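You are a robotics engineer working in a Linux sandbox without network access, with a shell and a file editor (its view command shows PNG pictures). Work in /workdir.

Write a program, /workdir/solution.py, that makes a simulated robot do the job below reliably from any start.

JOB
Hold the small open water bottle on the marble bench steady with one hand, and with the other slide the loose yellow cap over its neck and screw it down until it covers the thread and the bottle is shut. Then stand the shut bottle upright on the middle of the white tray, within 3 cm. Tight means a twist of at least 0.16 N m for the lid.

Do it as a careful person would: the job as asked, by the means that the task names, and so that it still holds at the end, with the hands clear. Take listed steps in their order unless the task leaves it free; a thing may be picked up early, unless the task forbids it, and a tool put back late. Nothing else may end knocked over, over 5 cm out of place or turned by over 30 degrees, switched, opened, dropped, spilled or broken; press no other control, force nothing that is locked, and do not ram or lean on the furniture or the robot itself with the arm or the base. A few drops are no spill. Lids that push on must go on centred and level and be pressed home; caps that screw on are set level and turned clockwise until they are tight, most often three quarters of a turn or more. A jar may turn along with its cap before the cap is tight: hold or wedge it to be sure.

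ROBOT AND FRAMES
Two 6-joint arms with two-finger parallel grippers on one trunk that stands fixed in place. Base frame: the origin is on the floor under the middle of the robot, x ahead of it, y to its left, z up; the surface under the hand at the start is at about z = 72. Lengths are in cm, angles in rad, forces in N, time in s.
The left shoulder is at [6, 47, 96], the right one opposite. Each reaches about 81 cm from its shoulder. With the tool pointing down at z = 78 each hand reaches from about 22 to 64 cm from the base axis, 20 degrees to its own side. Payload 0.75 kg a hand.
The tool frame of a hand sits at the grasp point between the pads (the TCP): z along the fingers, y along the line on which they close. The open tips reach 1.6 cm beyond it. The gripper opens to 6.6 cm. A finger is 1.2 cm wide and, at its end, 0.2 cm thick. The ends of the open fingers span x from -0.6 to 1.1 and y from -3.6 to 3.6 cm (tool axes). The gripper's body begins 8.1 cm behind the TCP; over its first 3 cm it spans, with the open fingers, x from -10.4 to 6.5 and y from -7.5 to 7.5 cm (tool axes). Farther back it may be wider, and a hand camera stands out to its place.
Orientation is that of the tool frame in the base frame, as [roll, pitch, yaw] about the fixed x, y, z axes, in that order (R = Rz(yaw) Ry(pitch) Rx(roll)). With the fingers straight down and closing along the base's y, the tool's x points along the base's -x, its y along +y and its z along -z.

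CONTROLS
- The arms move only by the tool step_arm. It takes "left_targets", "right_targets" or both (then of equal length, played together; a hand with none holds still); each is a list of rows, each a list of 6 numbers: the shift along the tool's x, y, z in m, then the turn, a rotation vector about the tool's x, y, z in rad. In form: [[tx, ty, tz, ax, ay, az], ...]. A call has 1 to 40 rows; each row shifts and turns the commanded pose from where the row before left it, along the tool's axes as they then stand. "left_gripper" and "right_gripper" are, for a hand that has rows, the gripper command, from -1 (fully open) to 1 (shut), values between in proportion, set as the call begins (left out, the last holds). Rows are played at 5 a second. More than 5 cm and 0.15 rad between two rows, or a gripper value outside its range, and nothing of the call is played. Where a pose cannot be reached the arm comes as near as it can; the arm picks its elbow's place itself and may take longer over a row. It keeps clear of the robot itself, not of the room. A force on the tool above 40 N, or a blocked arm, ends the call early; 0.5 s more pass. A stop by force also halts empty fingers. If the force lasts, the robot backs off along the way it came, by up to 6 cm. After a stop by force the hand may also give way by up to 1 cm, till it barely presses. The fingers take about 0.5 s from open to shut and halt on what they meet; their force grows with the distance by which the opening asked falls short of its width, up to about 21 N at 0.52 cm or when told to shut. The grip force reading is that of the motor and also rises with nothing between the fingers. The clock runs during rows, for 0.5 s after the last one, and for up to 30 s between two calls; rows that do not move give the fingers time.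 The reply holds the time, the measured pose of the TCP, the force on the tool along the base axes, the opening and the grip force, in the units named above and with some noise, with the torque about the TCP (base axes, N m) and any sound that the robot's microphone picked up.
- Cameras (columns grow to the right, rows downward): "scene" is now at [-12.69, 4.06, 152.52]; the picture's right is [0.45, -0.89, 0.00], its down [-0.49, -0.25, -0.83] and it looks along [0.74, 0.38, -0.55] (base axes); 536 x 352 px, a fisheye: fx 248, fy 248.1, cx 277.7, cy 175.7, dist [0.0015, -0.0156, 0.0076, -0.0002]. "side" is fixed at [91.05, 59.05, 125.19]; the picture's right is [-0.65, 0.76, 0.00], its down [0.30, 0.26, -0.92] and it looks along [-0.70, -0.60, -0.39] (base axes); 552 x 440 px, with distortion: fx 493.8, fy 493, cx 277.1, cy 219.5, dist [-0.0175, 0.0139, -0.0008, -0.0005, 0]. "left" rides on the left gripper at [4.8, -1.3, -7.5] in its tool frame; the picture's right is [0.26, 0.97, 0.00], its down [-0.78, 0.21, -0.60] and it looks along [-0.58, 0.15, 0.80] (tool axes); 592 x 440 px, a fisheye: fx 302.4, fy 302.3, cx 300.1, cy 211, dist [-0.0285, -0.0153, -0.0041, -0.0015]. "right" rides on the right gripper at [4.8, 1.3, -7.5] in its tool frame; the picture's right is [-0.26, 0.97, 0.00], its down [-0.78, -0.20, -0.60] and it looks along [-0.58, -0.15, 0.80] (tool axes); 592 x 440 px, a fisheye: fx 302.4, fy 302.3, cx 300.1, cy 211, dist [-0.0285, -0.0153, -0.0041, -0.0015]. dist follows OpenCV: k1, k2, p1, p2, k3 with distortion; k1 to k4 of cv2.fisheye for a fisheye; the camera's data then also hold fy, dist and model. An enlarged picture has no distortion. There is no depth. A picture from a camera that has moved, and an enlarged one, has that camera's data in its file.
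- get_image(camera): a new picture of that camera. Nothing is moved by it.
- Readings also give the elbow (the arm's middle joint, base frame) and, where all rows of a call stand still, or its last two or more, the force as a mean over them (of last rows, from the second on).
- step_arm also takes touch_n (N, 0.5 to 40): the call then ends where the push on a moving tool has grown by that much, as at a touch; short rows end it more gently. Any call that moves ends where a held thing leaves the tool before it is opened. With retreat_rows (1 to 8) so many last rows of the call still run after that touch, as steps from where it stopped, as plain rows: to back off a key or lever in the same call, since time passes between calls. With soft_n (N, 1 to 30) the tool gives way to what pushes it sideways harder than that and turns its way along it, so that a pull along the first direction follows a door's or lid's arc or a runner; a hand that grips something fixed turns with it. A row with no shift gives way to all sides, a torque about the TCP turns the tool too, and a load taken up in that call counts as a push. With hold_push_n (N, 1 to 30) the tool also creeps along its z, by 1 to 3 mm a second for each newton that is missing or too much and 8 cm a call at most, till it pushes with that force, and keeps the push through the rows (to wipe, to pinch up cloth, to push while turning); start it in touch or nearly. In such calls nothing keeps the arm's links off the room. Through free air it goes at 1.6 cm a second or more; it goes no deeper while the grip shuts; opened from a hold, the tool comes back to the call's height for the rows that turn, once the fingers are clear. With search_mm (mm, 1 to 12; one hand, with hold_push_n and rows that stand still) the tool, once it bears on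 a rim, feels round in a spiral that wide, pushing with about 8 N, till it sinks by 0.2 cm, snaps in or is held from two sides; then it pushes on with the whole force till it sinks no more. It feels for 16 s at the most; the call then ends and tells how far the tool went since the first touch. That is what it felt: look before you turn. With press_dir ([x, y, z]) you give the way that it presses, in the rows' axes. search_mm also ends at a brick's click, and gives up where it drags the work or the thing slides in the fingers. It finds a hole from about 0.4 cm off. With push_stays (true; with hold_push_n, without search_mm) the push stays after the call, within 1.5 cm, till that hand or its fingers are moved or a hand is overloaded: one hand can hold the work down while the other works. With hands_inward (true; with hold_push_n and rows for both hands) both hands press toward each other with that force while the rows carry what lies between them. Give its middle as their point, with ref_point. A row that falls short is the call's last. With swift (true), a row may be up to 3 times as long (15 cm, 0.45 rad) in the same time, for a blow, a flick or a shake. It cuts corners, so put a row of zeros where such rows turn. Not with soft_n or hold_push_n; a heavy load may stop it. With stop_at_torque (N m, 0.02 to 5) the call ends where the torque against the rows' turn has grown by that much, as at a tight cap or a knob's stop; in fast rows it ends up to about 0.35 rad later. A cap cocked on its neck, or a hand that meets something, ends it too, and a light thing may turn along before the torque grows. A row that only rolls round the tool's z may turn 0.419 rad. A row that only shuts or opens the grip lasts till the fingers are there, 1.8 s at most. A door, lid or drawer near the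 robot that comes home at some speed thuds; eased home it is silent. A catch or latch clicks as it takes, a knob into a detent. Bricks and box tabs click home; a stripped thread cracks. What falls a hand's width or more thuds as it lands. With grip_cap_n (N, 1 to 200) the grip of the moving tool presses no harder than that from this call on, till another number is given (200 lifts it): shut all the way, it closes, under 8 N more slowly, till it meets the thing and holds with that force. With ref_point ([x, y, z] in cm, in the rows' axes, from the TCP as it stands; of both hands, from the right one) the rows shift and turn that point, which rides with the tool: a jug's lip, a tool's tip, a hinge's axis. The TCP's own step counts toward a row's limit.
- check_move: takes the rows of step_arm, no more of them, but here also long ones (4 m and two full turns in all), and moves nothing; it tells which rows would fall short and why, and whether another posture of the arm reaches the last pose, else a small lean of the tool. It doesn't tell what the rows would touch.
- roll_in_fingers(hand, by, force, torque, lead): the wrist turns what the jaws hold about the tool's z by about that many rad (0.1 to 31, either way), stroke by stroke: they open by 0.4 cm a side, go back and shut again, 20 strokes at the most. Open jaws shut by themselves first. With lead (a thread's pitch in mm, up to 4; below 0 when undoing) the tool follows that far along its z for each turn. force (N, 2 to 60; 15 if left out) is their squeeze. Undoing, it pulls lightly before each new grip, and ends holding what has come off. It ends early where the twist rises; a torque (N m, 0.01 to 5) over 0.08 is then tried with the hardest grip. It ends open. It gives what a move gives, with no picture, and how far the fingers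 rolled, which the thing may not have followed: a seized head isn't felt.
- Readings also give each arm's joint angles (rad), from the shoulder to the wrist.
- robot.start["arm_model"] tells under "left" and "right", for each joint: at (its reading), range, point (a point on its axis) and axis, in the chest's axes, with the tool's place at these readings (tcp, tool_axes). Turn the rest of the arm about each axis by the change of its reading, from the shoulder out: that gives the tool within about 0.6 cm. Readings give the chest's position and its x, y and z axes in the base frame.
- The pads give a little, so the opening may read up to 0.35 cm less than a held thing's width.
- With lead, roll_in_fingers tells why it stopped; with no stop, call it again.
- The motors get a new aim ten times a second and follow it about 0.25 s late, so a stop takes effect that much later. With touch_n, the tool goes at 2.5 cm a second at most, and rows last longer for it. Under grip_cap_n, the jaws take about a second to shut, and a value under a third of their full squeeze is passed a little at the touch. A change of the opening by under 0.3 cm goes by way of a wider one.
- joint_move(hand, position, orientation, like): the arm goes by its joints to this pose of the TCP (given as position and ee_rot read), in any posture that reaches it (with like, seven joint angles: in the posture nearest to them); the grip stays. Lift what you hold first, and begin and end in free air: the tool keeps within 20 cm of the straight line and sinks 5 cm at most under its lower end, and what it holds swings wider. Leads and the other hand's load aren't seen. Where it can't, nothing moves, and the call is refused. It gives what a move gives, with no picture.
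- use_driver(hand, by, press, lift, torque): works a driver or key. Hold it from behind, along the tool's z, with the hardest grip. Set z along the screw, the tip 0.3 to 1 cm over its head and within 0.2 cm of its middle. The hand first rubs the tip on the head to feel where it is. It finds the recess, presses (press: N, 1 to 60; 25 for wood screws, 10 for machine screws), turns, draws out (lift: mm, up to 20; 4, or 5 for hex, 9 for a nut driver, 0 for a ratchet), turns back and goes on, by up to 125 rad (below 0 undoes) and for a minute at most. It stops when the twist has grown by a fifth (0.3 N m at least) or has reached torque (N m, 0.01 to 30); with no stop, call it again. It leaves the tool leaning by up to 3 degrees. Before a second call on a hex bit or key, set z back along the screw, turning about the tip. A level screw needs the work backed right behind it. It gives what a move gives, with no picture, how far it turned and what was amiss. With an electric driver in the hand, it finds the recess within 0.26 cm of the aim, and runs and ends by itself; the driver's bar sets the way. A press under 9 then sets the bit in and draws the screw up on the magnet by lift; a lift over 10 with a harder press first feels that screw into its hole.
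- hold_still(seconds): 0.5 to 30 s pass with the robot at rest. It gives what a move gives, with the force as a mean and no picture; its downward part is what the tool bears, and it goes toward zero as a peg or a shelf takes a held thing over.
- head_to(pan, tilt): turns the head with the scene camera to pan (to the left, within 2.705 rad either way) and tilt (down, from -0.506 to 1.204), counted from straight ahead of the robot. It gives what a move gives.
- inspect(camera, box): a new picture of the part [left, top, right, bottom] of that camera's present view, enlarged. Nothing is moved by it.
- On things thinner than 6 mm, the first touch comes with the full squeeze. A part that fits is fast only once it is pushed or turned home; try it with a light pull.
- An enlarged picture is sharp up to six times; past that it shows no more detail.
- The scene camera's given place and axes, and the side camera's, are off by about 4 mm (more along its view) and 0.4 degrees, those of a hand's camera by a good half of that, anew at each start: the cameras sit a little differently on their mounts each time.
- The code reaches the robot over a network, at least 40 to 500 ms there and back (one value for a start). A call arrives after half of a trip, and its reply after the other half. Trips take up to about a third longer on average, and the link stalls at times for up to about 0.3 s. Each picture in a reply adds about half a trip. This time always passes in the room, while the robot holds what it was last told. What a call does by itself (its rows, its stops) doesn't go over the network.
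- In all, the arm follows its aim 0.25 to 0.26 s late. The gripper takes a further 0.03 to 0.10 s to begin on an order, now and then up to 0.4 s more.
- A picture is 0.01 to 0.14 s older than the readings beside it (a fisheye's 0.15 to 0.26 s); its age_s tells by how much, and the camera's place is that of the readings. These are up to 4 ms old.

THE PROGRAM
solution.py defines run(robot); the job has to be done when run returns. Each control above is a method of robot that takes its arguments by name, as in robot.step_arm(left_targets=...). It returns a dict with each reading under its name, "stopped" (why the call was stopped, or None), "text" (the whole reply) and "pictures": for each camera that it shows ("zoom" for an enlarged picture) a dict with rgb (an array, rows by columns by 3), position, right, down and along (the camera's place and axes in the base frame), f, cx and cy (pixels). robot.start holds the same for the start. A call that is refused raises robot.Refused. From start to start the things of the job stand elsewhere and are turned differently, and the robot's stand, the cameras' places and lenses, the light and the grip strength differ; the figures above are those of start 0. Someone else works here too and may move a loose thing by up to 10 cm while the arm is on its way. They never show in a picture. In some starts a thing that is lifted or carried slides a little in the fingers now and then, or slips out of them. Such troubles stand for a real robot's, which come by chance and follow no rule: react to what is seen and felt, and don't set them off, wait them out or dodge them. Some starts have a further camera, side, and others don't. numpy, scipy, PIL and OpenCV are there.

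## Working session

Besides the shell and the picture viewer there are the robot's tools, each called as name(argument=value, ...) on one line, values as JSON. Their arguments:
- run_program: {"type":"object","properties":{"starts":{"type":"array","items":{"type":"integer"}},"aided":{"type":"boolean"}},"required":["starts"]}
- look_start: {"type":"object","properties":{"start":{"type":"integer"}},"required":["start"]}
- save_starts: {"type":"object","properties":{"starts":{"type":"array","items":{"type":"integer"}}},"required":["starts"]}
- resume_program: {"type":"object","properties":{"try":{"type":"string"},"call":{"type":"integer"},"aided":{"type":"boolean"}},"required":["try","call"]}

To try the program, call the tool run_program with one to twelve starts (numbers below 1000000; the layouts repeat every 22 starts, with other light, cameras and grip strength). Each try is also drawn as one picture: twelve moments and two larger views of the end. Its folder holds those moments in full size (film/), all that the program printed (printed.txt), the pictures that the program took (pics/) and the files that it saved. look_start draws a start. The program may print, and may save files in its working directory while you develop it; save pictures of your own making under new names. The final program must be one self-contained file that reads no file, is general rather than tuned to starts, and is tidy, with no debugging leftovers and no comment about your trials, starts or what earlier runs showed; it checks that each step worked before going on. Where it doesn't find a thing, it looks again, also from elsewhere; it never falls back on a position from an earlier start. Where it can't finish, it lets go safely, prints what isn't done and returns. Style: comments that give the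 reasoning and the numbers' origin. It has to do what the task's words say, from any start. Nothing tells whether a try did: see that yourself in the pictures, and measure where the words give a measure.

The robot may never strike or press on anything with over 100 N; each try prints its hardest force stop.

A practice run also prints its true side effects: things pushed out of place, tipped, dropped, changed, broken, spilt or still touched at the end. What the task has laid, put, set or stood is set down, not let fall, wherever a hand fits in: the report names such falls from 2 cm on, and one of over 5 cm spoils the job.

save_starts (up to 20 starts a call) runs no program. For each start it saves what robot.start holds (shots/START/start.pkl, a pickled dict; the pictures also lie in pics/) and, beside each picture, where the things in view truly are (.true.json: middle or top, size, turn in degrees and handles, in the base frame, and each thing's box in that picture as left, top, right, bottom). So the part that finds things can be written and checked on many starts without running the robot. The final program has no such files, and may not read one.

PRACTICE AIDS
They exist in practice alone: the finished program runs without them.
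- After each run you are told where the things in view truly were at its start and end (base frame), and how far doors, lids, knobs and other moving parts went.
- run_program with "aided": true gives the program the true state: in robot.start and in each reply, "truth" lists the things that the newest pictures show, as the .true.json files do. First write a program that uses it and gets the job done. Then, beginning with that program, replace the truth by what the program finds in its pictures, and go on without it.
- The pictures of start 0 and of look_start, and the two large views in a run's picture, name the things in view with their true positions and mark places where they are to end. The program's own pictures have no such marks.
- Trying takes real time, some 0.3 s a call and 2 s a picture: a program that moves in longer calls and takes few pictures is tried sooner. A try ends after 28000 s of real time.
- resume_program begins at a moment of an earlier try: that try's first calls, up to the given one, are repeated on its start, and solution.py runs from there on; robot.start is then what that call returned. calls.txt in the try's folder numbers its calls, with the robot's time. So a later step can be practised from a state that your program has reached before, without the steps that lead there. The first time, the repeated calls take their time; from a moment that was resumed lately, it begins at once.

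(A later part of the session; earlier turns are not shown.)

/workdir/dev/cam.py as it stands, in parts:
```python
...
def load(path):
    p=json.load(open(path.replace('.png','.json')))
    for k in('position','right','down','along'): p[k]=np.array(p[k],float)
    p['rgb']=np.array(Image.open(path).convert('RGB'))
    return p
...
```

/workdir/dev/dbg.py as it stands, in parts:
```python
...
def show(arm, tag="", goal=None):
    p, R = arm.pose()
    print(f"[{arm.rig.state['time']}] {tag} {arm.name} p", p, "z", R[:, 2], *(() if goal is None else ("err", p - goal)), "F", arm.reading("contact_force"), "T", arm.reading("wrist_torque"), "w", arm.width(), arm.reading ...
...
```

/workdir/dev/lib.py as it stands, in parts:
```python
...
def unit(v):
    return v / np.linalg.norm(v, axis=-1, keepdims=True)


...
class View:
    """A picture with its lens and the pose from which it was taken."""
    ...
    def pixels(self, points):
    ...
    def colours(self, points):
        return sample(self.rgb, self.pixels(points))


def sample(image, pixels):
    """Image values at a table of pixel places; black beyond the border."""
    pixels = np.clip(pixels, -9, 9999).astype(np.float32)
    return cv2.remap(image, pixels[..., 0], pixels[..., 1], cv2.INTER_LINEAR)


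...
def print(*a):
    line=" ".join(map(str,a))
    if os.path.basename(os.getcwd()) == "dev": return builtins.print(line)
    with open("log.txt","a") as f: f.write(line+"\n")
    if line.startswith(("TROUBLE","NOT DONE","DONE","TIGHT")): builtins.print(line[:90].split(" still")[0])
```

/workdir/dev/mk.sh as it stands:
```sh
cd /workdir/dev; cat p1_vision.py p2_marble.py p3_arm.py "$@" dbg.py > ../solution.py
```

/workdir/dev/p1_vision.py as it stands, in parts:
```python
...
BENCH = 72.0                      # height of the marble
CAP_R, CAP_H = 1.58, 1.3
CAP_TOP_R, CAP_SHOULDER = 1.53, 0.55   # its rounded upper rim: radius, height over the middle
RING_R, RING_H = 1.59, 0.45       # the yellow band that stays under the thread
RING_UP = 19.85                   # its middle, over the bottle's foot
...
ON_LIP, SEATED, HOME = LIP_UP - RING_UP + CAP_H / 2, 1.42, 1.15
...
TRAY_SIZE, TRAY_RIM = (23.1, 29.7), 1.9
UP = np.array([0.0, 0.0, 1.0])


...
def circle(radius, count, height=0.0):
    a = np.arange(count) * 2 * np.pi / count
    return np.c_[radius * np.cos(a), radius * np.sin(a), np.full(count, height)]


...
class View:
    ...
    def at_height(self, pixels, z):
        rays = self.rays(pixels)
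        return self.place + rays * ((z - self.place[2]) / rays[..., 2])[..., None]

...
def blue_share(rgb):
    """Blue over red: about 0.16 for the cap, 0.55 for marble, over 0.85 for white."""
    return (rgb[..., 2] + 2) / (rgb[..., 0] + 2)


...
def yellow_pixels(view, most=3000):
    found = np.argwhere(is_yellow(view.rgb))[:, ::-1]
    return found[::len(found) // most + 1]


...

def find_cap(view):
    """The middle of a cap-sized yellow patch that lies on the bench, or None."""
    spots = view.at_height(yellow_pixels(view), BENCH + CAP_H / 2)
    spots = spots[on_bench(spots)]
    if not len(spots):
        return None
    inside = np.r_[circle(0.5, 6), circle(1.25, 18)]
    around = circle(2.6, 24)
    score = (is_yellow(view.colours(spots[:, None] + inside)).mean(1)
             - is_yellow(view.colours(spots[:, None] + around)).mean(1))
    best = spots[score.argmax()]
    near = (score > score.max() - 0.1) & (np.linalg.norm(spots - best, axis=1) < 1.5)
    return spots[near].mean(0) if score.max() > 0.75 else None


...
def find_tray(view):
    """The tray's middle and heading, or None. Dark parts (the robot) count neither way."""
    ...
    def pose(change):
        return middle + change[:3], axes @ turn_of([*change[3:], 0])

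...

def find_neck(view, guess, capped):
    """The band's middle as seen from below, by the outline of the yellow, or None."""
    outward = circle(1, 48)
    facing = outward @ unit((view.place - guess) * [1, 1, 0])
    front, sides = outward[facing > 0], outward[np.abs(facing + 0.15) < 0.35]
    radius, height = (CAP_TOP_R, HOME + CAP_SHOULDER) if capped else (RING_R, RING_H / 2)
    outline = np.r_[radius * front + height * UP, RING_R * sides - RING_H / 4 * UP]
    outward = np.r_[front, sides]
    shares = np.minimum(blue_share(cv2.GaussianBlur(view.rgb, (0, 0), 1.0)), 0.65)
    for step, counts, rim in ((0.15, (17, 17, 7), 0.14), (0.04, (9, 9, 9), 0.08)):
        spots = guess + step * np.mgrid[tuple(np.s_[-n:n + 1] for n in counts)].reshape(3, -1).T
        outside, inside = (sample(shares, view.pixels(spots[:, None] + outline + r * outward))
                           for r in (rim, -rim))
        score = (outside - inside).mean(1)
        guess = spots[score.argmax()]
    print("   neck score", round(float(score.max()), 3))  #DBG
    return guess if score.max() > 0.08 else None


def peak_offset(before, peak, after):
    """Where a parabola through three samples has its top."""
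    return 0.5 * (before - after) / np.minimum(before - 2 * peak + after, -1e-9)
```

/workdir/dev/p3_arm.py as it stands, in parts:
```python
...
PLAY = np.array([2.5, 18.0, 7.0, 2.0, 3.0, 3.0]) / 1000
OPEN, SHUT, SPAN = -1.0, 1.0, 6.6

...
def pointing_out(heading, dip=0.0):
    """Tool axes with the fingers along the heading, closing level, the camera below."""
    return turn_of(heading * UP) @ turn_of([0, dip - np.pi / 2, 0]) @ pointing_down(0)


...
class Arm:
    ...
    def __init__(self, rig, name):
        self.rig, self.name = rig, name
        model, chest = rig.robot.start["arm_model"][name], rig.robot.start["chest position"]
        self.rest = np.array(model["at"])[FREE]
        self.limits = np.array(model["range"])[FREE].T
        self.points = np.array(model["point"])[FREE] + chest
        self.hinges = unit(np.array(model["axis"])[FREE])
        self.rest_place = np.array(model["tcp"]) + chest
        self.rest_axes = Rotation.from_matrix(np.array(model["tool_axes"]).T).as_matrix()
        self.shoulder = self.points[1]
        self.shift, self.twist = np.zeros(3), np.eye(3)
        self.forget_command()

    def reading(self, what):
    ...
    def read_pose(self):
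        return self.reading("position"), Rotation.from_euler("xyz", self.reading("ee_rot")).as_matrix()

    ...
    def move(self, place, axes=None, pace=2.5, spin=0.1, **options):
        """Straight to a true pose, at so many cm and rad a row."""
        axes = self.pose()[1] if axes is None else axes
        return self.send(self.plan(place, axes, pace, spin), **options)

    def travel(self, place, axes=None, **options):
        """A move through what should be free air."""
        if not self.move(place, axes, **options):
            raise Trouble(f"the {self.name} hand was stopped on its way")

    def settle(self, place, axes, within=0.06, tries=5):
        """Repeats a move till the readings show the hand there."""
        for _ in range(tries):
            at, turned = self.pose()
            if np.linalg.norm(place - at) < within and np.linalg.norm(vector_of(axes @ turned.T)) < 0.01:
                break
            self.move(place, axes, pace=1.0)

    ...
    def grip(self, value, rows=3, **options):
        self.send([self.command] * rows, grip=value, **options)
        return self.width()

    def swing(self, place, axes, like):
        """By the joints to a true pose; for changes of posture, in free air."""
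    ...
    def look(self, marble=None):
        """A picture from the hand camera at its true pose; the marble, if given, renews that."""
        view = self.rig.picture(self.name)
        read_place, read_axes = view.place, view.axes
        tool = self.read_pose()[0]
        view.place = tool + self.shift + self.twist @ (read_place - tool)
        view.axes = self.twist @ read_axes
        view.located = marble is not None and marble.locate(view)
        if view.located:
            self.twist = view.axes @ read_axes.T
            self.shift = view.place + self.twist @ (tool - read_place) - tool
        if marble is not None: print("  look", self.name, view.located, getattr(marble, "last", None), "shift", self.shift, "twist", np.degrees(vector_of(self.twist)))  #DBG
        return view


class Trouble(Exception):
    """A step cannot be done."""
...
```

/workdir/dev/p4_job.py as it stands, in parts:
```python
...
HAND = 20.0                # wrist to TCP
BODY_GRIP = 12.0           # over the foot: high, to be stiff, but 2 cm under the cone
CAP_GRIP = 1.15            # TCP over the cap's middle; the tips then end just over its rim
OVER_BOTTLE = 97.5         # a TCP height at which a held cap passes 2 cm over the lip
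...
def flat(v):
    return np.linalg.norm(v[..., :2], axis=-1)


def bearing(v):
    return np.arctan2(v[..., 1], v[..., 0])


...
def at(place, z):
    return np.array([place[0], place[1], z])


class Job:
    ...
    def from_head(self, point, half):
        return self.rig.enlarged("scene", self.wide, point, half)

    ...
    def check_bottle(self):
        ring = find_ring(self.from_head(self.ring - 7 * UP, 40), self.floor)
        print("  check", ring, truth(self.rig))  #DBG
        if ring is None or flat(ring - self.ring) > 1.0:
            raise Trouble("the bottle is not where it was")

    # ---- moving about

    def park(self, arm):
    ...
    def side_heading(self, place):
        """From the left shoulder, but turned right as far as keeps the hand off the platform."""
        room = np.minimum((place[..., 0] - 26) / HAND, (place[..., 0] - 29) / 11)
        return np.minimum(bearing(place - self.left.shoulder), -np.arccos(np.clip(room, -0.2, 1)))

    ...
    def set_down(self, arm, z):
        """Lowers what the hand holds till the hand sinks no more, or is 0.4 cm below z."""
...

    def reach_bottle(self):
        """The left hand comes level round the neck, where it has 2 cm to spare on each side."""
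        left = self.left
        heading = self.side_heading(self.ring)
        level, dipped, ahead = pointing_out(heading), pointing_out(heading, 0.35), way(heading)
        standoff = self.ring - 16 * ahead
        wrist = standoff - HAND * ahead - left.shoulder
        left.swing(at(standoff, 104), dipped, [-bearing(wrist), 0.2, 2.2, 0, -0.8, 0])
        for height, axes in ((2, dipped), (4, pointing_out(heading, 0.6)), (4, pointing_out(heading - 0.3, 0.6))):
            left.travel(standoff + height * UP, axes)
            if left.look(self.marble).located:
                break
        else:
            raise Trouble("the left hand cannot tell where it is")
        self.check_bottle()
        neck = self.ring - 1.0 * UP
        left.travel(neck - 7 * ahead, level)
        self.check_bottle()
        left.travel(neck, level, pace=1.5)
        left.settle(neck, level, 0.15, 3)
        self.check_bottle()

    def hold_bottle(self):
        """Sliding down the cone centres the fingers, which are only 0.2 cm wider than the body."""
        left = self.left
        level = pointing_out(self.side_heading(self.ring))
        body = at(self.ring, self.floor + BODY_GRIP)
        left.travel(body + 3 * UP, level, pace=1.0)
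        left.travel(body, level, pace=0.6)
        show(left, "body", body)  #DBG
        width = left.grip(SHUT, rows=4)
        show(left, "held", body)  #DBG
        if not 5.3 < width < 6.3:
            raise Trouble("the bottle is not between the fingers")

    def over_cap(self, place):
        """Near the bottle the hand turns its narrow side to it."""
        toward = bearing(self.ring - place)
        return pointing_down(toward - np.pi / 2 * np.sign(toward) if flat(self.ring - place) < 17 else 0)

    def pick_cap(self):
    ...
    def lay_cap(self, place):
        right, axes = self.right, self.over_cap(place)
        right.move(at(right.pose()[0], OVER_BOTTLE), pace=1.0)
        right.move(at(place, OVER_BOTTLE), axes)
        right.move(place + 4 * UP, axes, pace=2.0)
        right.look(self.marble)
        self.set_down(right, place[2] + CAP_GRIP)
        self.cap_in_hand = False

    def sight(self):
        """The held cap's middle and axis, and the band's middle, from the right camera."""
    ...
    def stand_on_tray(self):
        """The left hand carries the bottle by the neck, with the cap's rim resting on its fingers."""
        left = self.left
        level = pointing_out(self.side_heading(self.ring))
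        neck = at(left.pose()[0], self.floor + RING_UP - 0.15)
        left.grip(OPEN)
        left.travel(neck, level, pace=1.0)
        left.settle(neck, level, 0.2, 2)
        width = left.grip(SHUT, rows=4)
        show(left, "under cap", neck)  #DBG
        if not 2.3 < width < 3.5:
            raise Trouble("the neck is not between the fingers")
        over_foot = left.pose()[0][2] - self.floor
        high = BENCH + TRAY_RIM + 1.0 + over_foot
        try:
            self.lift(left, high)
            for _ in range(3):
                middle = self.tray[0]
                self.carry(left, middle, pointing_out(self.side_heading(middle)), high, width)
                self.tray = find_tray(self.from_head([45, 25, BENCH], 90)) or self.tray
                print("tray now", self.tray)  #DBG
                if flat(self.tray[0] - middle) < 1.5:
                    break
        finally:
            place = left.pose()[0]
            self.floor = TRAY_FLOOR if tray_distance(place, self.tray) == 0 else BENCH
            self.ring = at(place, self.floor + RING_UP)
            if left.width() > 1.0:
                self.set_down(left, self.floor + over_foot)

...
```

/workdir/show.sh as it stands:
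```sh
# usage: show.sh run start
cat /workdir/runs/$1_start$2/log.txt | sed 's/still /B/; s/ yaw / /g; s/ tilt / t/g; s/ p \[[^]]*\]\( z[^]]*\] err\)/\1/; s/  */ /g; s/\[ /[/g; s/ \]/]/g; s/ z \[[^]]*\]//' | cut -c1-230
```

View /tmp/m.png

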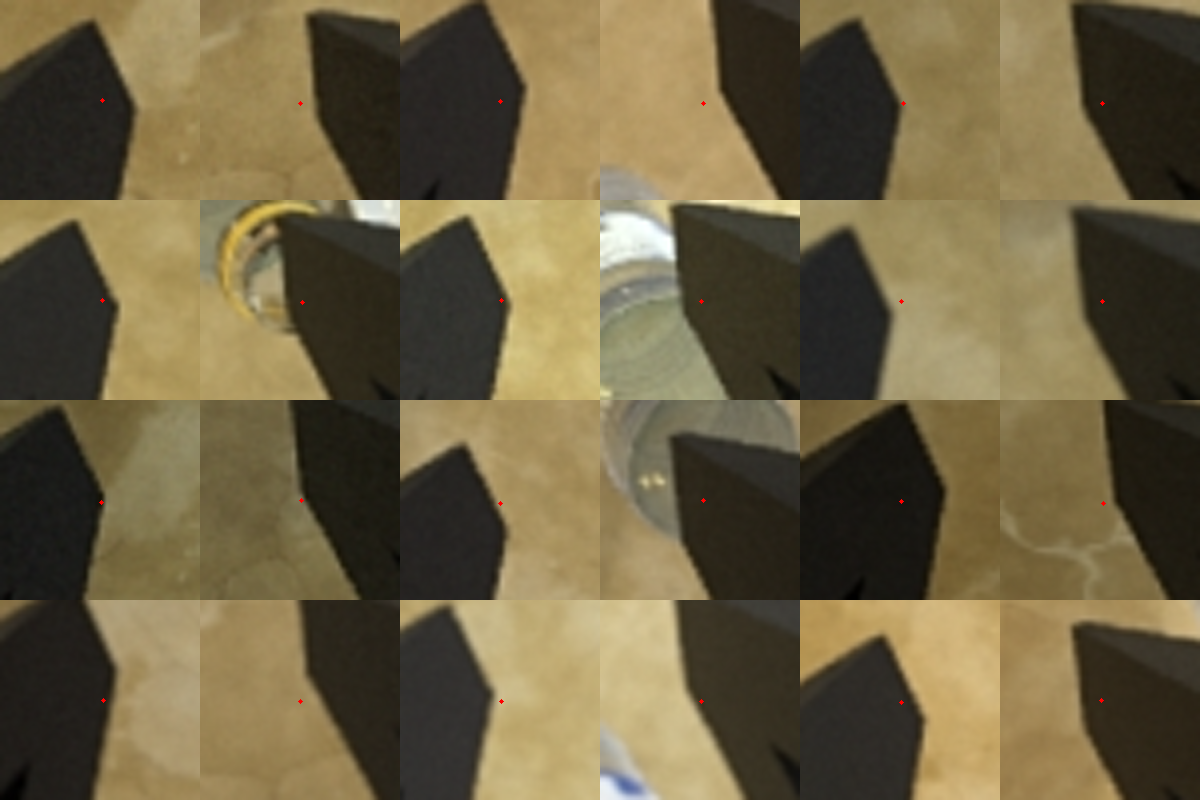

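```bash
cd /workdir/dev; cat > t7.py <<'E'
from lib import *
xs=np.arange(-2.5,3.0,0.02); zs=np.arange(-4,3,0.02)
out=[]
for cam in ('right','left'):
  for side in(-1,1):
    acc=[]
    for s in range(40):
        st=pickle.load(open(f'../shots/{s}/start.pkl','rb'))
        v=View(st['pictures'][cam])
        p=np.array(st[cam+'_position']);R=Rotation.from_euler('xyz',st[cam+'_ee_rot']).as_matrix()
        g=np.stack(np.broadcast_arrays(xs[None,:],side*3.3,zs[:,None]),-1)
        c=v.colours(p+g@R.T).sum(2)
        acc.append(np.clip(c/np.percentile(c,90)*2-0.7,0,1))
    im=np.dstack([np.mean(acc,0)*200+40]*3)
    for x in range(-2,3): im[:,int((x+2.5)/.02)]=(255,0,0) if x==0 else (0,120,255)
    for z in (-3,-2,-1,0,1,1.6): im[int((z+4)/.02)]=(255,0,0) if z in(0,1.6) else (0,120,255)
    out.append(im)
cv2.imwrite('/tmp/m.png',cv2.resize(np.hstack(out),None,fx=1.4,fy=1.4).astype(np.uint8)[...,::-1])
E
python3 t7.py
```

```text
(no output)
```

View /tmp/m.png

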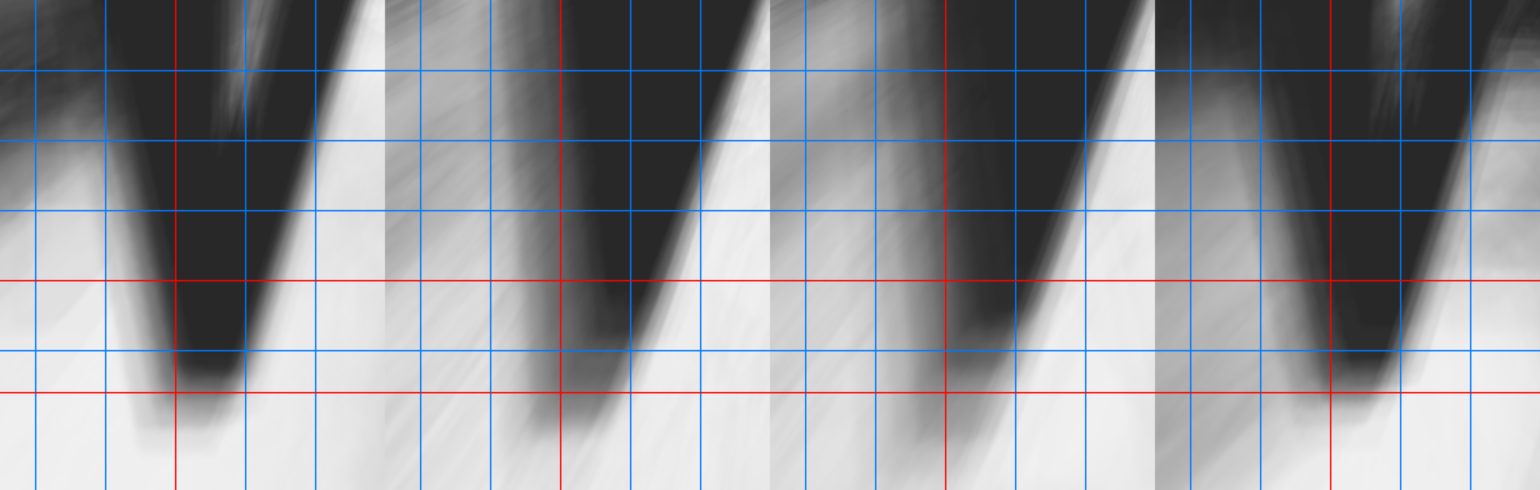

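```bash
cd /workdir/dev; cat > t7.py <<'E'
from lib import *
def best_shift(view, image, inside, outside, steps):
    shift=np.zeros(3)
    for step,n in steps:
        shifts=shift+step*np.mgrid[-n:n+1,-n:n+1,-n:n+1].reshape(3,-1).T
        score=(sample(image,view.pixels(shifts[:,None]+outside))-sample(image,view.pixels(shifts[:,None]+inside))).mean(1)
        shift=shifts[score.argmax()]
    return shift,score.max()
def outline(rim):
    C=np.array([[-0.2,0.9],[-0.1,1.6],[0.85,1.6],[1.05,0.9]])
    pts=[];nor=[]
    for a,b in zip(C,C[1:]):
        n=unit(np.array([a[1]-b[1],b[0]-a[0]]))
        for t in np.linspace(.1,.9,6): pts.append(a+t*(b-a)+rim*n)
    pts=np.array(pts)
    return np.concatenate([np.c_[pts[:,0],np.full(len(pts),y),pts[:,1]] for y in(-3.3,3.3)])
xs=np.arange(-1.5,2.0,0.01); zs=np.arange(-1,2.5,0.01)
out=[]
for cam in ('right','left'):
    S=[];acc={-1:[],1:[]}
    for s in range(40):
        st=pickle.load(open(f'../shots/{s}/start.pkl','rb'))
        v=View(st['pictures'][cam])
        p=np.array(st[cam+'_position']);R=Rotation.from_euler('xyz',st[cam+'_ee_rot']).as_matrix()
        img=cv2.GaussianBlur(np.log(v.rgb.sum(2)+30),(0,0),1.2)
        sh,sc=best_shift(v,img,p+outline(-.1)@R.T,p+outline(.1)@R.T,((.08,10),(.02,6)))
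        S.append([*(sh@R),sc])
        for side in(-1,1):
            g=np.stack(np.broadcast_arrays(xs[None,:],side*3.3,zs[:,None]),-1)
            c=v.colours(p+sh+g@R.T).sum(2)
            acc[side].append(np.clip(c/np.percentile(c,90)*2-0.7,0,1))
    S=np.array(S);print(cam,'mean',S.mean(0),'sd',S.std(0),'min',S.min(0),'max',S.max(0)); print(S[:11].T)
    for side in(-1,1):
        im=np.dstack([np.mean(acc[side],0)*200+40]*3)
        for x in np.arange(-1,2,.5): im[:,int(round((x+1.5)/.01))]=(255,0,0) if x==0 else (0,120,255)
        for z in (0,.6,1.1,1.6): im[int(round((z+1)/.01))]=(255,0,0) if z in(0,1.6) else (0,120,255)
        out.append(im)
cv2.imwrite('/tmp/m.png',np.hstack(out).astype(np.uint8)[...,::-1])
E
python3 t7.py
```

```text
right mean [0.05 0.03 0.05 0.71] sd [0.2  0.15 0.21 0.04] min [-0.4  -0.22 -0.38  0.64] max [0.54 0.36 0.54 0.81]
[[-0.06  0.18  0.1  -0.08 -0.    0.08  0.24 -0.22 -0.04  0.34  0.28]
 [ 0.22  0.24 -0.1  -0.04 -0.06 -0.12  0.06 -0.16  0.24  0.18 -0.06]
 [ 0.04  0.02  0.04  0.2   0.18 -0.14 -0.08  0.12  0.38  0.04 -0.04]
 [ 0.72  0.76  0.72  0.67  0.69  0.7   0.7   0.69  0.78  0.76  0.66]]
left mean [ 0.03 -0.03 -0.09  0.79] sd [0.2  0.16 0.26 0.06] min [-0.38 -0.46 -0.6   0.64] max [0.5  0.3  0.6  0.87]
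[[-0.08  0.02  0.28  0.26  0.18 -0.3  -0.02 -0.24  0.44 -0.06  0.34]
 [-0.12 -0.16  0.3   0.2  -0.08 -0.    0.06 -0.08 -0.19 -0.24  0.14]
 [-0.   -0.18 -0.41  0.26  0.    0.06  0.06  0.04 -0.48 -0.04  0.  ]
 [ 0.84  0.86  0.83  0.85  0.85  0.8   0.67  0.79  0.86  0.68  0.82]]
```

View /tmp/m.png

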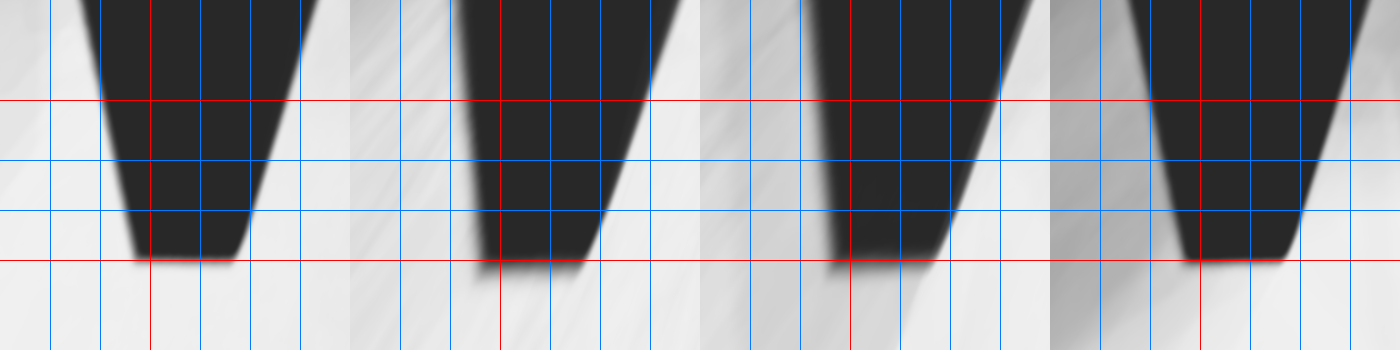

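```bash
cd /workdir/dev; python3 - <<'E'
p='p1_vision.py'; s=open(p).read()
a=s.index('def find_neck'); b=s.index('def peak_offset')
s=s[:a]+'''def best_shift(view, image, outline, outward, rounds):
    """The shift that lays an outline where the image is lower inside it than outside.

    Each round tries a grid round the last result: (step, steps each way per axis, distance
    of the samples from the outline). Returns the shift and the mean contrast there.
    """
    image, shift = cv2.GaussianBlur(image, (0, 0), 1.0), np.zeros(3)
    for step, counts, apart in rounds:
        shifts = shift + step * np.mgrid[tuple(np.s_[-n:n + 1] for n in counts)].reshape(3, -1).T
        outside, inside = (sample(image, view.pixels(shifts[:, None] + outline + way * outward))
                           for way in (apart, -apart))
        contrast = (outside - inside).mean(1)
        shift = shifts[contrast.argmax()]
    return shift, contrast.max()


def find_neck(view, guess, capped):
    """The band's middle as seen from below, by the outline of the yellow, or None."""
    outward = circle(1, 48)
    facing = outward @ unit((view.place - guess) * [1, 1, 0])
    front, sides = outward[facing > 0], outward[np.abs(facing + 0.15) < 0.35]
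    radius, height = (CAP_TOP_R, HOME + CAP_SHOULDER) if capped else (RING_R, RING_H / 2)
    outline = guess + np.r_[radius * front + height * UP, RING_R * sides - RING_H / 4 * UP]
    shift, contrast = best_shift(view, np.minimum(blue_share(view.rgb), 0.65), outline, np.r_[front, sides],
                                 ((0.15, (17, 17, 7), 0.14), (0.04, (9, 9, 9), 0.08)))
    print("   neck score", round(float(contrast), 3), shift)  #DBG
    return guess + shift if contrast > 0.1 else None


def find_tips(view, place, axes):
    """How far the open, dark fingertips lie from where the camera's data put them (tool axes)."""
    corners = np.array([[-0.25, 0, 0.9], [-0.1, 0, 1.6], [0.85, 0, 1.6], [1.08, 0, 0.9]])
    edges = np.diff(corners, axis=0)
    outline = (corners[:-1, None] + np.linspace(0.1, 0.9, 6)[:, None] * edges[:, None]).reshape(-1, 3)
    outline = np.r_[outline + [0, SPAN / 2, 0], outline - [0, SPAN / 2, 0]]
    outward = np.tile(np.repeat(unit(np.cross(edges, [0, 1, 0])), 6, 0), (2, 1))
    shift, contrast = best_shift(view, np.log(view.rgb.sum(2) + 30), place + outline @ axes.T,
                                 outward @ axes.T, ((0.08, (10, 10, 10), 0.1), (0.02, (6, 6, 6), 0.1)))
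    print("   tips", round(float(contrast), 3), shift @ axes)  #DBG
    return shift @ axes if contrast > 0.4 else np.zeros(3)


'''+s[b:]
s=s.replace('''UP = np.array([0.0, 0.0, 1.0])
''','''SPAN = 6.6                        # of the open fingers
UP = np.array([0.0, 0.0, 1.0])
''')
s=s.replace('''def find_cap(view):
    """The middle of a cap-sized yellow patch that lies on the bench, or None."""
    spots = view.at_height(yellow_pixels(view), BENCH + CAP_H / 2)''','''def find_cap(view, z=BENCH + CAP_H / 2):
    """The middle of a cap-sized yellow patch at this height, or None."""
    spots = view.at_height(yellow_pixels(view), z)''')
open(p,'w').write(s)

p='p3_arm.py'; s=open(p).read()
s=s.replace("OPEN, SHUT, SPAN = -1.0, 1.0, 6.6","OPEN, SHUT = -1.0, 1.0")
s=s.replace('''        self.shift, self.twist = np.zeros(3), np.eye(3)
''','''        self.shift, self.twist = np.zeros(3), np.eye(3)
        self.mount = find_tips(View(rig.state["pictures"][name]), *self.read_pose())
''')
s=s.replace('''        read_place, read_axes = view.place, view.axes
        tool = self.read_pose()[0]
''','''        tool, tool_axes = self.read_pose()
        read_place, read_axes = view.place - tool_axes @ self.mount, view.axes
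''')
open(p,'w').write(s)

p='p4_job.py'; s=open(p).read()
a=s.index('    def reach_bottle'); b=s.index('    def over_cap')
s=s[:a]+'''    def reach_bottle(self):
        """The left hand comes level round the neck, where it has 2 cm to spare on each side."""
        left = self.left
        heading = self.side_heading(self.ring)
        level, ahead = pointing_out(heading), way(heading)
        standoff = self.ring - 13 * ahead
        wrist = standoff - HAND * ahead - left.shoulder
        left.swing(at(standoff, 104), pointing_out(heading, 0.5), [-bearing(wrist), 0.2, 2.2, 0, -0.8, 0])
        self.check_bottle()
        for height, dip in ((3, 0.5), (7, 0.8)):
            left.travel(standoff + height * UP, pointing_out(heading, dip))
            if left.look(self.marble).located:
                break
        else:
            raise Trouble("the left hand cannot tell where it is")
        for back in (7, 3, 0):
            self.check_bottle()
            left.travel(self.ring - UP - back * ahead, level, pace=1.5)
            self.home_on_neck()

    def home_on_neck(self):
        """The level hand sees no marble, so the neck tells it where it is."""
        seen = find_neck(self.left.look(), self.ring, self.shut)
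        if seen is None:
            raise Trouble("the left hand does not see the neck")
        self.left.shift = self.left.shift + self.ring - seen

    def hold_bottle(self):
        """The fingers, only 0.2 cm wider than the body, slide down over it from the neck."""
        left = self.left
        level = pointing_out(self.side_heading(self.ring))
        left.settle(self.ring - 2.5 * UP, level, 0.15, 3)
        self.home_on_neck()
        body = at(self.ring, self.floor + BODY_GRIP)
        left.settle(body + 4 * UP, level, 0.15, 2)
        left.travel(body, level, pace=0.6)
        show(left, "body", body)  #DBG
        width = left.grip(SHUT, rows=4)
        show(left, "held", body)  #DBG
        if not 5.3 < width < 6.3:
            raise Trouble("the bottle is not between the fingers")
        self.ring = self.check_bottle()

'''+s[b:]
s=s.replace('''            raise Trouble("the bottle is not where it was")

    # ---- moving about''','''            raise Trouble("the bottle is not where it was")
        return ring

    # ---- moving about''')
s=s.replace('''        right.move(place + 4 * UP, axes, pace=2.0)
        right.look(self.marble)
        self.set_down(right, place[2] + CAP_GRIP)
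        self.cap_in_hand = False''','''        right.move(place + 4 * UP, axes, pace=2.0)
        right.look(self.marble)
        for over in (0.8, 0.2):
            right.move(place + (CAP_GRIP + over) * UP, axes, pace=0.5)
        right.grip(OPEN)
        self.cap_in_hand = False''')
s=s.replace("CAP_GRIP = 1.15 ","CAP_GRIP = 1.25 ")
s=s.replace('''        level = pointing_out(self.side_heading(self.ring))
        neck = at(left.pose()[0], self.floor + RING_UP - 0.15)
        left.grip(OPEN)
        left.travel(neck, level, pace=1.0)
        left.settle(neck, level, 0.2, 2)
''','''        level = pointing_out(self.side_heading(self.ring))
        left.grip(OPEN)
        left.travel(at(left.pose()[0], self.ring[2] - 1), level, pace=1.0)
        self.home_on_neck()
        neck = self.ring - 0.15 * UP
        left.settle(neck, level, 0.15, 3)
''')
s=s.replace("high = BENCH + TRAY_RIM + 1.0 + over_foot","high = BENCH + TRAY_RIM + 1.3 + over_foot")
s=s.replace('''                self.tray = find_tray(self.from_head([45, 25, BENCH], 90)) or self.tray
                print("tray now", self.tray)  #DBG
                if flat(self.tray[0] - middle) < 1.5:
                    break
''','''                tray = find_tray(self.from_head([45, 25, BENCH], 90))
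                place = left.pose()[0]
                cap = find_cap(self.from_head(place, 20), place[2] + HOME + 0.15)
                print("tray now", tray, "cap", None if cap is None else cap - place)  #DBG
                self.tray = tray or self.tray
                if cap is not None:
                    left.shift = left.shift + at(cap - place, 0)
                if flat(self.tray[0] - left.pose()[0]) < 0.8:
                    break
''')
open(p,'w').write(s)
E
sed -i 's/start={k:v for k,v in robot.start.items() if k!=.pictures.}/start={k:v for k,v in robot.start.items()}/' dbg.py
cd ..; sh dev/mk.sh p4_job.py;  sh show.sh 020 4 | tail -42 | sed 's/ T \[[^]]* \([^ ]*\)\]/ T \1/' | cut -c1-170
```

```text
 look right True (170, 185) shift [-0.05 0.21 0.34] twist [0.7 2.52 -1.11]
 cap [38.89 -19.52 72.65]
[72.9] at cap right err [0.05 0.01 0.1] F [-9.9 -6.4 5.5] T 0.01 w 6.6 0.0 B[32.5, -5.5, 82.7] 175.0 t0; lid [39.0, -20.0, 72.6] -90.0 t0;
[74.7] cap right err [0.11 0.02 0.07] F [-13.3 -10.5 6.2] T 0.06 w 3.04 33.1 B[32.5, -5.5, 82.7] 175.0 t0; lid [39.1, -20.1, 72.7] -90.0 t0;
 look right True (267, 295) shift [-0.01 0.05 0.6] twist [0.81 3.48 0.54]
 sight cap [32.81 -5.32 96.73] [0.87 -0.36] 0.94 ring [32.58 -5.05 91.87] 0.9 off [0.22 -0.27 4.86] in tool [0.01 -0.08 1.34]
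[83.0] align right p [32.63 -4.94 96.27] F [2.5 3.9 7.1] T 0.01 w 3.04 32.7 B[32.5, -5.5, 82.7] 175.0 t0; lid [32.6, -5.5, 94.9] -113.0 t1;
 sight cap [32.61 -5.05 94.95] [0.35 0.41] 0.92 ring [32.6 -5.09 91.86] 0.92 off [0.01 0.04 3.09] in tool [0.03 -0.11 1.32]
[84.7] align right p [32.54 -5.02 95.4] F [2.1 2.5 6.5] T -0.03 w 3.04 33.0 B[32.5, -5.5, 82.7] 175.0 t0; lid [32.6, -5.5, 94.0] -113.0 t1;
 sight cap [32.53 -5.1 94.05] [0.36 0.51] 0.89 ring [32.62 -5.08 91.84] 0.88 off [-0.08 -0.03 2.2] in tool [0.01 -0.07 1.35]
[86.1] align right p [32.65 -5.02 95.65] F [-3.3 -4.5 -9.4] T 0.04 w 3.04 32.7 B[32.5, -5.5, 82.7] 175.0 t0; lid [32.7, -5.5, 94.3] -113.0 t1;
 sight cap [32.64 -5.11 94.32] [0.19 0.39] 0.89 ring [32.61 -5.08 91.86] 0.92 off [0.03 -0.02 2.47] in tool [0.01 -0.08 1.33]
CHECKPOINT aligned 68
[88.5] seat right err [0. 0.09 0.06] F [5.6 9.5 14.7] T 0. w 3.04 32.8 B[32.6, -5.5, 82.7] 175.0 t0; lid [32.6, -5.4, 93.3] -113.0 t1;
CHECKPOINT seated 69
[91.3] turned 1.19 L 0.01 right p [32.56 -5.01 94.59] F [-1.6 -1.4 11.6] T 0.08 w 3.04 33.1 B[32.6, -5.5, 82.7] 175.0 t0; lid [32.6, -5.5, 93.2] 178.0 t0;
[93.4] turned 1.86 L 0.07 right p [32.48 -5.01 94.53] F [1.3 2. 12.5] T 0.09 w 3.04 33.6 B[32.6, -5.5, 82.7] 175.0 t0; lid [32.6, -5.5, 93.2] 140.0 t0;
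[102.4] regrip right err [-0.07 0.11 0.13] F [0.9 0.4 -0.1] T -0.02 w 3.04 32.7 B[32.5, -5.5, 82.7] 175.0 t0; lid [32.5, -5.5, 93.2] 140.0 t0;
[105.3] turned 3.06 L 0.04 right p [32.57 -4.85 94.4] F [5.8 10.2 0.2] T 0.04 w 3.04 33.1 B[32.6, -5.5, 82.7] 175.0 t1; lid [32.6, -5.4, 93.1] 71.0 t1;
[107.2] turned 3.60 L 0.02 right p [32.58 -4.86 94.37] F [4.9 6.3 0.] T 0.05 w 3.04 33.1 B[32.6, -5.5, 82.7] 175.0 t1; lid [32.6, -5.3, 93.1] 40.0 t1;
[108.6] turned 3.85 L 0.03 right p [32.55 -4.86 94.35] F [2. 3.7 -0.9] T 0.09 w 3.04 33.7 B[32.6, -5.5, 82.7] 175.0 t1; lid [32.6, -5.3, 93.1] 26.0 t1;
[110.0] turned 4.10 L 0.05 right p [32.52 -4.87 94.36] F [1.7 4.8 -1.5] T 0.1 w 3.04 32.5 B[32.6, -5.5, 82.7] 175.0 t1; lid [32.6, -5.3, 93.1] 12.0 t1;
[111.4] turned 4.34 L -0.05 right p [32.5 -4.87 94.35] F [0.7 3. -1.] T 0.19 w 3.04 33.1 B[32.6, -5.5, 82.7] 175.0 t1; lid [32.6, -5.3, 93.1] -2.0 t1;
[112.6] turned 4.40 L -0.16 right p [32.51 -4.87 94.34] F [7.5 13.4 -0.6] T 0.2 w 3.04 32.6 B[32.6, -5.5, 82.7] 175.0 t1; lid [32.6, -5.3, 93.1] -5.0 t1;
[113.8] turned 4.46 L -0.23 right p [32.51 -4.87 94.32] F [8.6 14.2 -0.6] T 0.22 w 3.04 33.1 B[32.6, -5.5, 82.7] 175.0 t1; lid [32.6, -5.3, 93.1] -9.0 t1;
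[115.0] turned 4.51 L -0.15 right p [32.5 -4.88 94.32] F [1.5 2.8 0.5] T 0.35 w 3.04 32.8 B[32.6, -5.5, 82.7] 175.0 t1; lid [32.6, -5.4, 93.0] -12.0 t1;
[116.2] turned 4.57 L -0.21 right p [32.5 -4.88 94.31] F [0.9 2.5 -0.8] T 0.37 w 3.04 33.3 B[32.6, -5.5, 82.7] 175.0 t1; lid [32.6, -5.4, 93.0] -15.0 t1;
[117.5] turned 4.63 L -0.2 right p [32.49 -4.88 94.31] F [1.7 1.9 -1.2] T 0.41 w 3.04 33.0 B[32.6, -5.5, 82.7] 175.0 t1; lid [32.6, -5.4, 93.0] -19.0 t1;
TIGHT after 4.63 twist 0.345
CHECKPOINT screwed 89
[130.8] under cap left err [0.01 0.17 -0.09] F [3.9 -7.2 -3.4] T 0.07 w 2.44 33.0 B[32.6, -5.6, 82.7] 175.0 t0; lid [32.6, -5.6, 93.0] -18.0 t0;
[132.6] lift left err [-0.13 0.26 -1.33] F [6.6 -12.2 -16.5] T 0.01 w 2.44 32.8 B[32.5, -5.4, 84.2] 175.0 t0; lid [32.5, -5.3, 94.6] -18.0 t0;
[134.0] lift left err [-0.24 0.14 -0.37] F [0.8 1.3 -17.] T -0.16 w 2.44 32.6 B[32.5, -5.6, 85.1] 175.0 t1; lid [32.4, -5.4, 95.5] -18.0 t1;
[135.0] lift left err [0.06 -0.01 0.18] F [-6.6 7.4 0.1] T 0.08 w 2.44 33.3 B[32.9, -5.8, 85.7] 175.0 t2; lid [32.7, -5.6, 96.1] -18.0 t2;
[142.3] carried left err [-0.07 -0.11 0.65] F [9.9 -6.7 -15.] T 0.1 w 2.44 32.6 B[43.3, 23.4, 86.5] -147.0 t2; lid [43.1, 23.8, 96.8] 21.0 t2;
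tray now (array([43. , 24.5, 73.9]), np.float64(0.7330382858376184))
[145.4] lower left err [0.15 0.11 0.13] F [-5.7 4.1 6.2] T -0.03 w 2.44 33.1 B[43.5, 23.4, 83.5] -147.0 t3; lid [43.2, 23.9, 93.8] 20.0 t3;
[146.7] lower left err [0.08 0.03 -0.23] F [-5. 5.9 6.8] T -0.08 w 2.44 33.1 B[43.4, 23.4, 83.1] -146.0 t3; lid [43.2, 23.8, 93.5] 21.0 t3;
[147.7] lower left err [0.02 -0.12 -0.23] F [2.3 -3.2 3.6] T 0.12 w 2.42 33.2 B[43.3, 23.3, 83.1] -147.0 t2; lid [43.1, 23.6, 93.5] 20.0 t2;
[149.5] released left err [0.01 -0.11 -0.27] F [0.2 -1.1 2.] T 0. w 6.6 0.0 B[43.6, 22.9, 83.0] -147.0 t0; lid [43.6, 22.9, 93.4] 20.0 t0;
survey ring [44.48 23.53 92.25] cap [38.89 -19.52 72.65] tray (array([43. , 24.5, 73.9]), np.float64(0.7330382858376184)) B[43.6, 22.9, 83.0] -147.0 t0; lid [43.6, 22.9, 
DONE
```

run_program(starts=[2,3,6,7,8,9], aided=true)

```text
start 2: the program ran to its end; ended at 318 s after 284 calls; force stops 0; side effects: none; picture: runs/022_start2/film.png
truly, at the start (base frame, cm): still water bottle middle [54.1, -11.1, 82.6], turned 97.0 degrees; white tray middle [37.4, 21.8, 72.9], turned -122.0 degrees; lid middle [39.0, -20.0, 72.6], turned -90.0 degrees; flask lid middle [72.5, -0.9, 101.2], turned -87.0 degrees; steel flask middle [72.6, -2.4, 86.6], turned -87.0 degrees
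truly, at the end (base frame, cm): still water bottle middle [33.6, -5.3, 82.6], turned 119.0 degrees; white tray middle [37.4, 21.8, 72.9], turned -122.0 degrees; lid middle [39.0, -20.0, 72.6], turned -90.0 degrees; steel flask middle [72.6, -2.4, 86.6], turned -87.0 degrees; flask lid middle [72.5, -0.9, 101.2], turned -87.0 degrees
TROUBLE: the bottle is not where it was
TROUBLE: the bottle is not where it was
TROUBLE: the bottle is not where it was
TROUBLE: the bottle is not where it was
TROUBLE: the bottle is not where it was
TROUBLE: the bottle is not where it was
TROUBLE: the bottle is not where it was
TROUBLE: the bottle is not where it was
TROUBLE: the bottle is not where it was
NOT DONE

start 3: the program ran to its end; ended at 314 s after 294 calls; force stops 0; side effects: none; picture: runs/022_start3/film.png
truly, at the start (base frame, cm): still water bottle middle [33.4, -5.2, 82.6], turned 165.0 degrees; white tray middle [37.4, 16.8, 72.9], turned 11.0 degrees; lid middle [39.0, -20.0, 72.6], turned -90.0 degrees
truly, at the end (base frame, cm): still water bottle middle [33.5, -5.2, 82.6], turned 169.0 degrees; white tray middle [37.4, 16.8, 72.9], turned 11.0 degrees; lid middle [39.0, -20.0, 72.6], turned -90.0 degrees; steel flask middle [72.6, -2.4, 86.6], turned -87.0 degrees; flask lid middle [72.5, -0.9, 101.2], turned -87.0 degrees
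TROUBLE: the bottle is not where it was
TROUBLE: the bottle is not where it was
TROUBLE: the bottle is not where it was
TROUBLE: the bottle is not where it was
TROUBLE: the bottle is not where it was
TROUBLE: the bottle is not where it was
TROUBLE: the bottle is not where it was
TROUBLE: the bottle is not where it was
TROUBLE: the bottle is not where it was
TROUBLE: the bottle is not where it was
NOT DONE

start 6: the program ran to its end; ended at 427 s after 289 calls; force stops 0; side effects: none; picture: runs/022_start6/film.png
truly, at the start (base frame, cm): still water bottle middle [41.7, -12.6, 82.6], turned 177.0 degrees; white tray middle [35.8, 11.0, 72.9], turned -120.0 degrees; lid middle [39.0, -25.0, 72.6], turned -90.0 degrees; flask lid middle [72.5, -5.9, 101.2], turned -87.0 degrees; steel flask middle [72.6, -7.4, 86.6], turned -87.0 degrees
truly, at the end (base frame, cm): still water bottle middle [33.1, -10.3, 82.6], turned -174.0 degrees; white tray middle [35.8, 11.0, 72.9], turned -120.0 degrees; lid middle [39.0, -25.0, 72.6], turned -90.0 degrees; steel flask middle [72.6, -7.4, 86.6], turned -87.0 degrees; flask lid middle [72.5, -5.9, 101.2], turned -87.0 degrees
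TROUBLE: the bottle is not where it was
TROUBLE: the bottle is not where it was
TROUBLE: the bottle is not where it was
TROUBLE: the bottle is not where it was
TROUBLE: the bottle is not where it was
TROUBLE: the bottle is not where it was
TROUBLE: the bottle is not where it was
TROUBLE: the bottle is not where it was
TROUBLE: the bottle is not where it was
NOT DONE

start 7: the program ran to its end; ended at 151 s after 111 calls; force stops 0; side effects: none; picture: runs/022_start7/film.png
truly, at the start (base frame, cm): still water bottle middle [41.1, -9.4, 82.6], turned -122.0 degrees; white tray middle [44.9, 16.5, 72.9], turned -127.0 degrees; lid middle [39.0, -25.0, 72.6], turned -90.0 degrees
truly, at the end (base frame, cm): still water bottle middle [41.1, -9.4, 82.6], turned -122.0 degrees; white tray middle [44.9, 16.5, 72.9], turned -127.0 degrees; lid middle [39.0, -25.0, 72.6], turned -90.0 degrees; flask lid middle [72.5, -5.9, 101.2], turned -87.0 degrees; steel flask middle [72.6, -7.5, 86.6], turned -87.0 degrees
TROUBLE: the bottle is not where it was
TROUBLE: the left hand was stopped on its way
TROUBLE: the left hand was stopped on its way
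TROUBLE: the left hand was stopped on its way
TROUBLE: the left hand was stopped on its way
TROUBLE: the left hand was stopped on its way
TROUBLE: the left hand was stopped on its way
TROUBLE: the left hand was stopped on its way
TROUBLE: the left hand was stopped on its way
TROUBLE: the left hand was stopped on its way
NOT DONE

start 8: the program ran to its end; ended at 92 s after 109 calls; force stops 1, the hardest at 40 N; side effects: water bottle tipped; spilled 254 ml or g; something was spilt; picture: runs/022_start8/film.png
truly, at the start (base frame, cm): still water bottle middle [34.8, -19.0, 82.6], turned 133.0 degrees; white tray middle [40.3, 19.2, 72.9], turned -147.0 degrees; lid middle [44.0, -20.0, 72.6], turned -90.0 degrees
truly, at the end (base frame, cm): still water bottle middle [29.0, -4.7, 75.1], turned -159.0 degrees; white tray middle [40.3, 19.2, 72.9], turned -147.0 degrees
TROUBLE: the bottle is not to be seen
TROUBLE: the bottle is not to be seen
TROUBLE: the bottle is not to be seen
TROUBLE: the bottle is not to be seen
TROUBLE: the bottle is not to be seen
TROUBLE: the bottle is not to be seen
TROUBLE: the bottle is not to be seen
TROUBLE: the bottle is not to be seen
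TROUBLE: the bottle is not to be seen
NOT DONE

start 9: the program ran to its end; ended at 158 s after 140 calls; force stops 0; side effects: none; picture: runs/022_start9/film.png
truly, at the start (base frame, cm): still water bottle middle [41.4, -7.4, 82.6], turned 119.0 degrees; white tray middle [39.8, 16.4, 72.9], turned 98.0 degrees; lid middle [39.0, -25.0, 72.6], turned -90.0 degrees; flask lid middle [72.5, -5.9, 101.2], turned -87.0 degrees; steel flask middle [72.6, -7.5, 86.6], turned -87.0 degrees
truly, at the end (base frame, cm): still water bottle middle [41.4, -7.4, 82.6], turned 119.0 degrees; white tray middle [39.8, 16.4, 72.9], turned 98.0 degrees; flask lid middle [72.5, -5.9, 101.2], turned -87.0 degrees; lid middle [39.0, -25.0, 72.6], turned -90.0 degrees
TROUBLE: the bottle is not where it was
TROUBLE: the bottle is not where it was
TROUBLE: the left hand was stopped on its way
TROUBLE: the left hand was stopped on its way
TROUBLE: the left hand was stopped on its way
TROUBLE: row 1 steps farther than a row can; nothing moved
TROUBLE: the left hand was stopped on its way
TROUBLE: the left hand was stopped on its way
TROUBLE: the left hand was stopped on its way
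TROUBLE: the left hand was stopped on its way
NOT DONE
```

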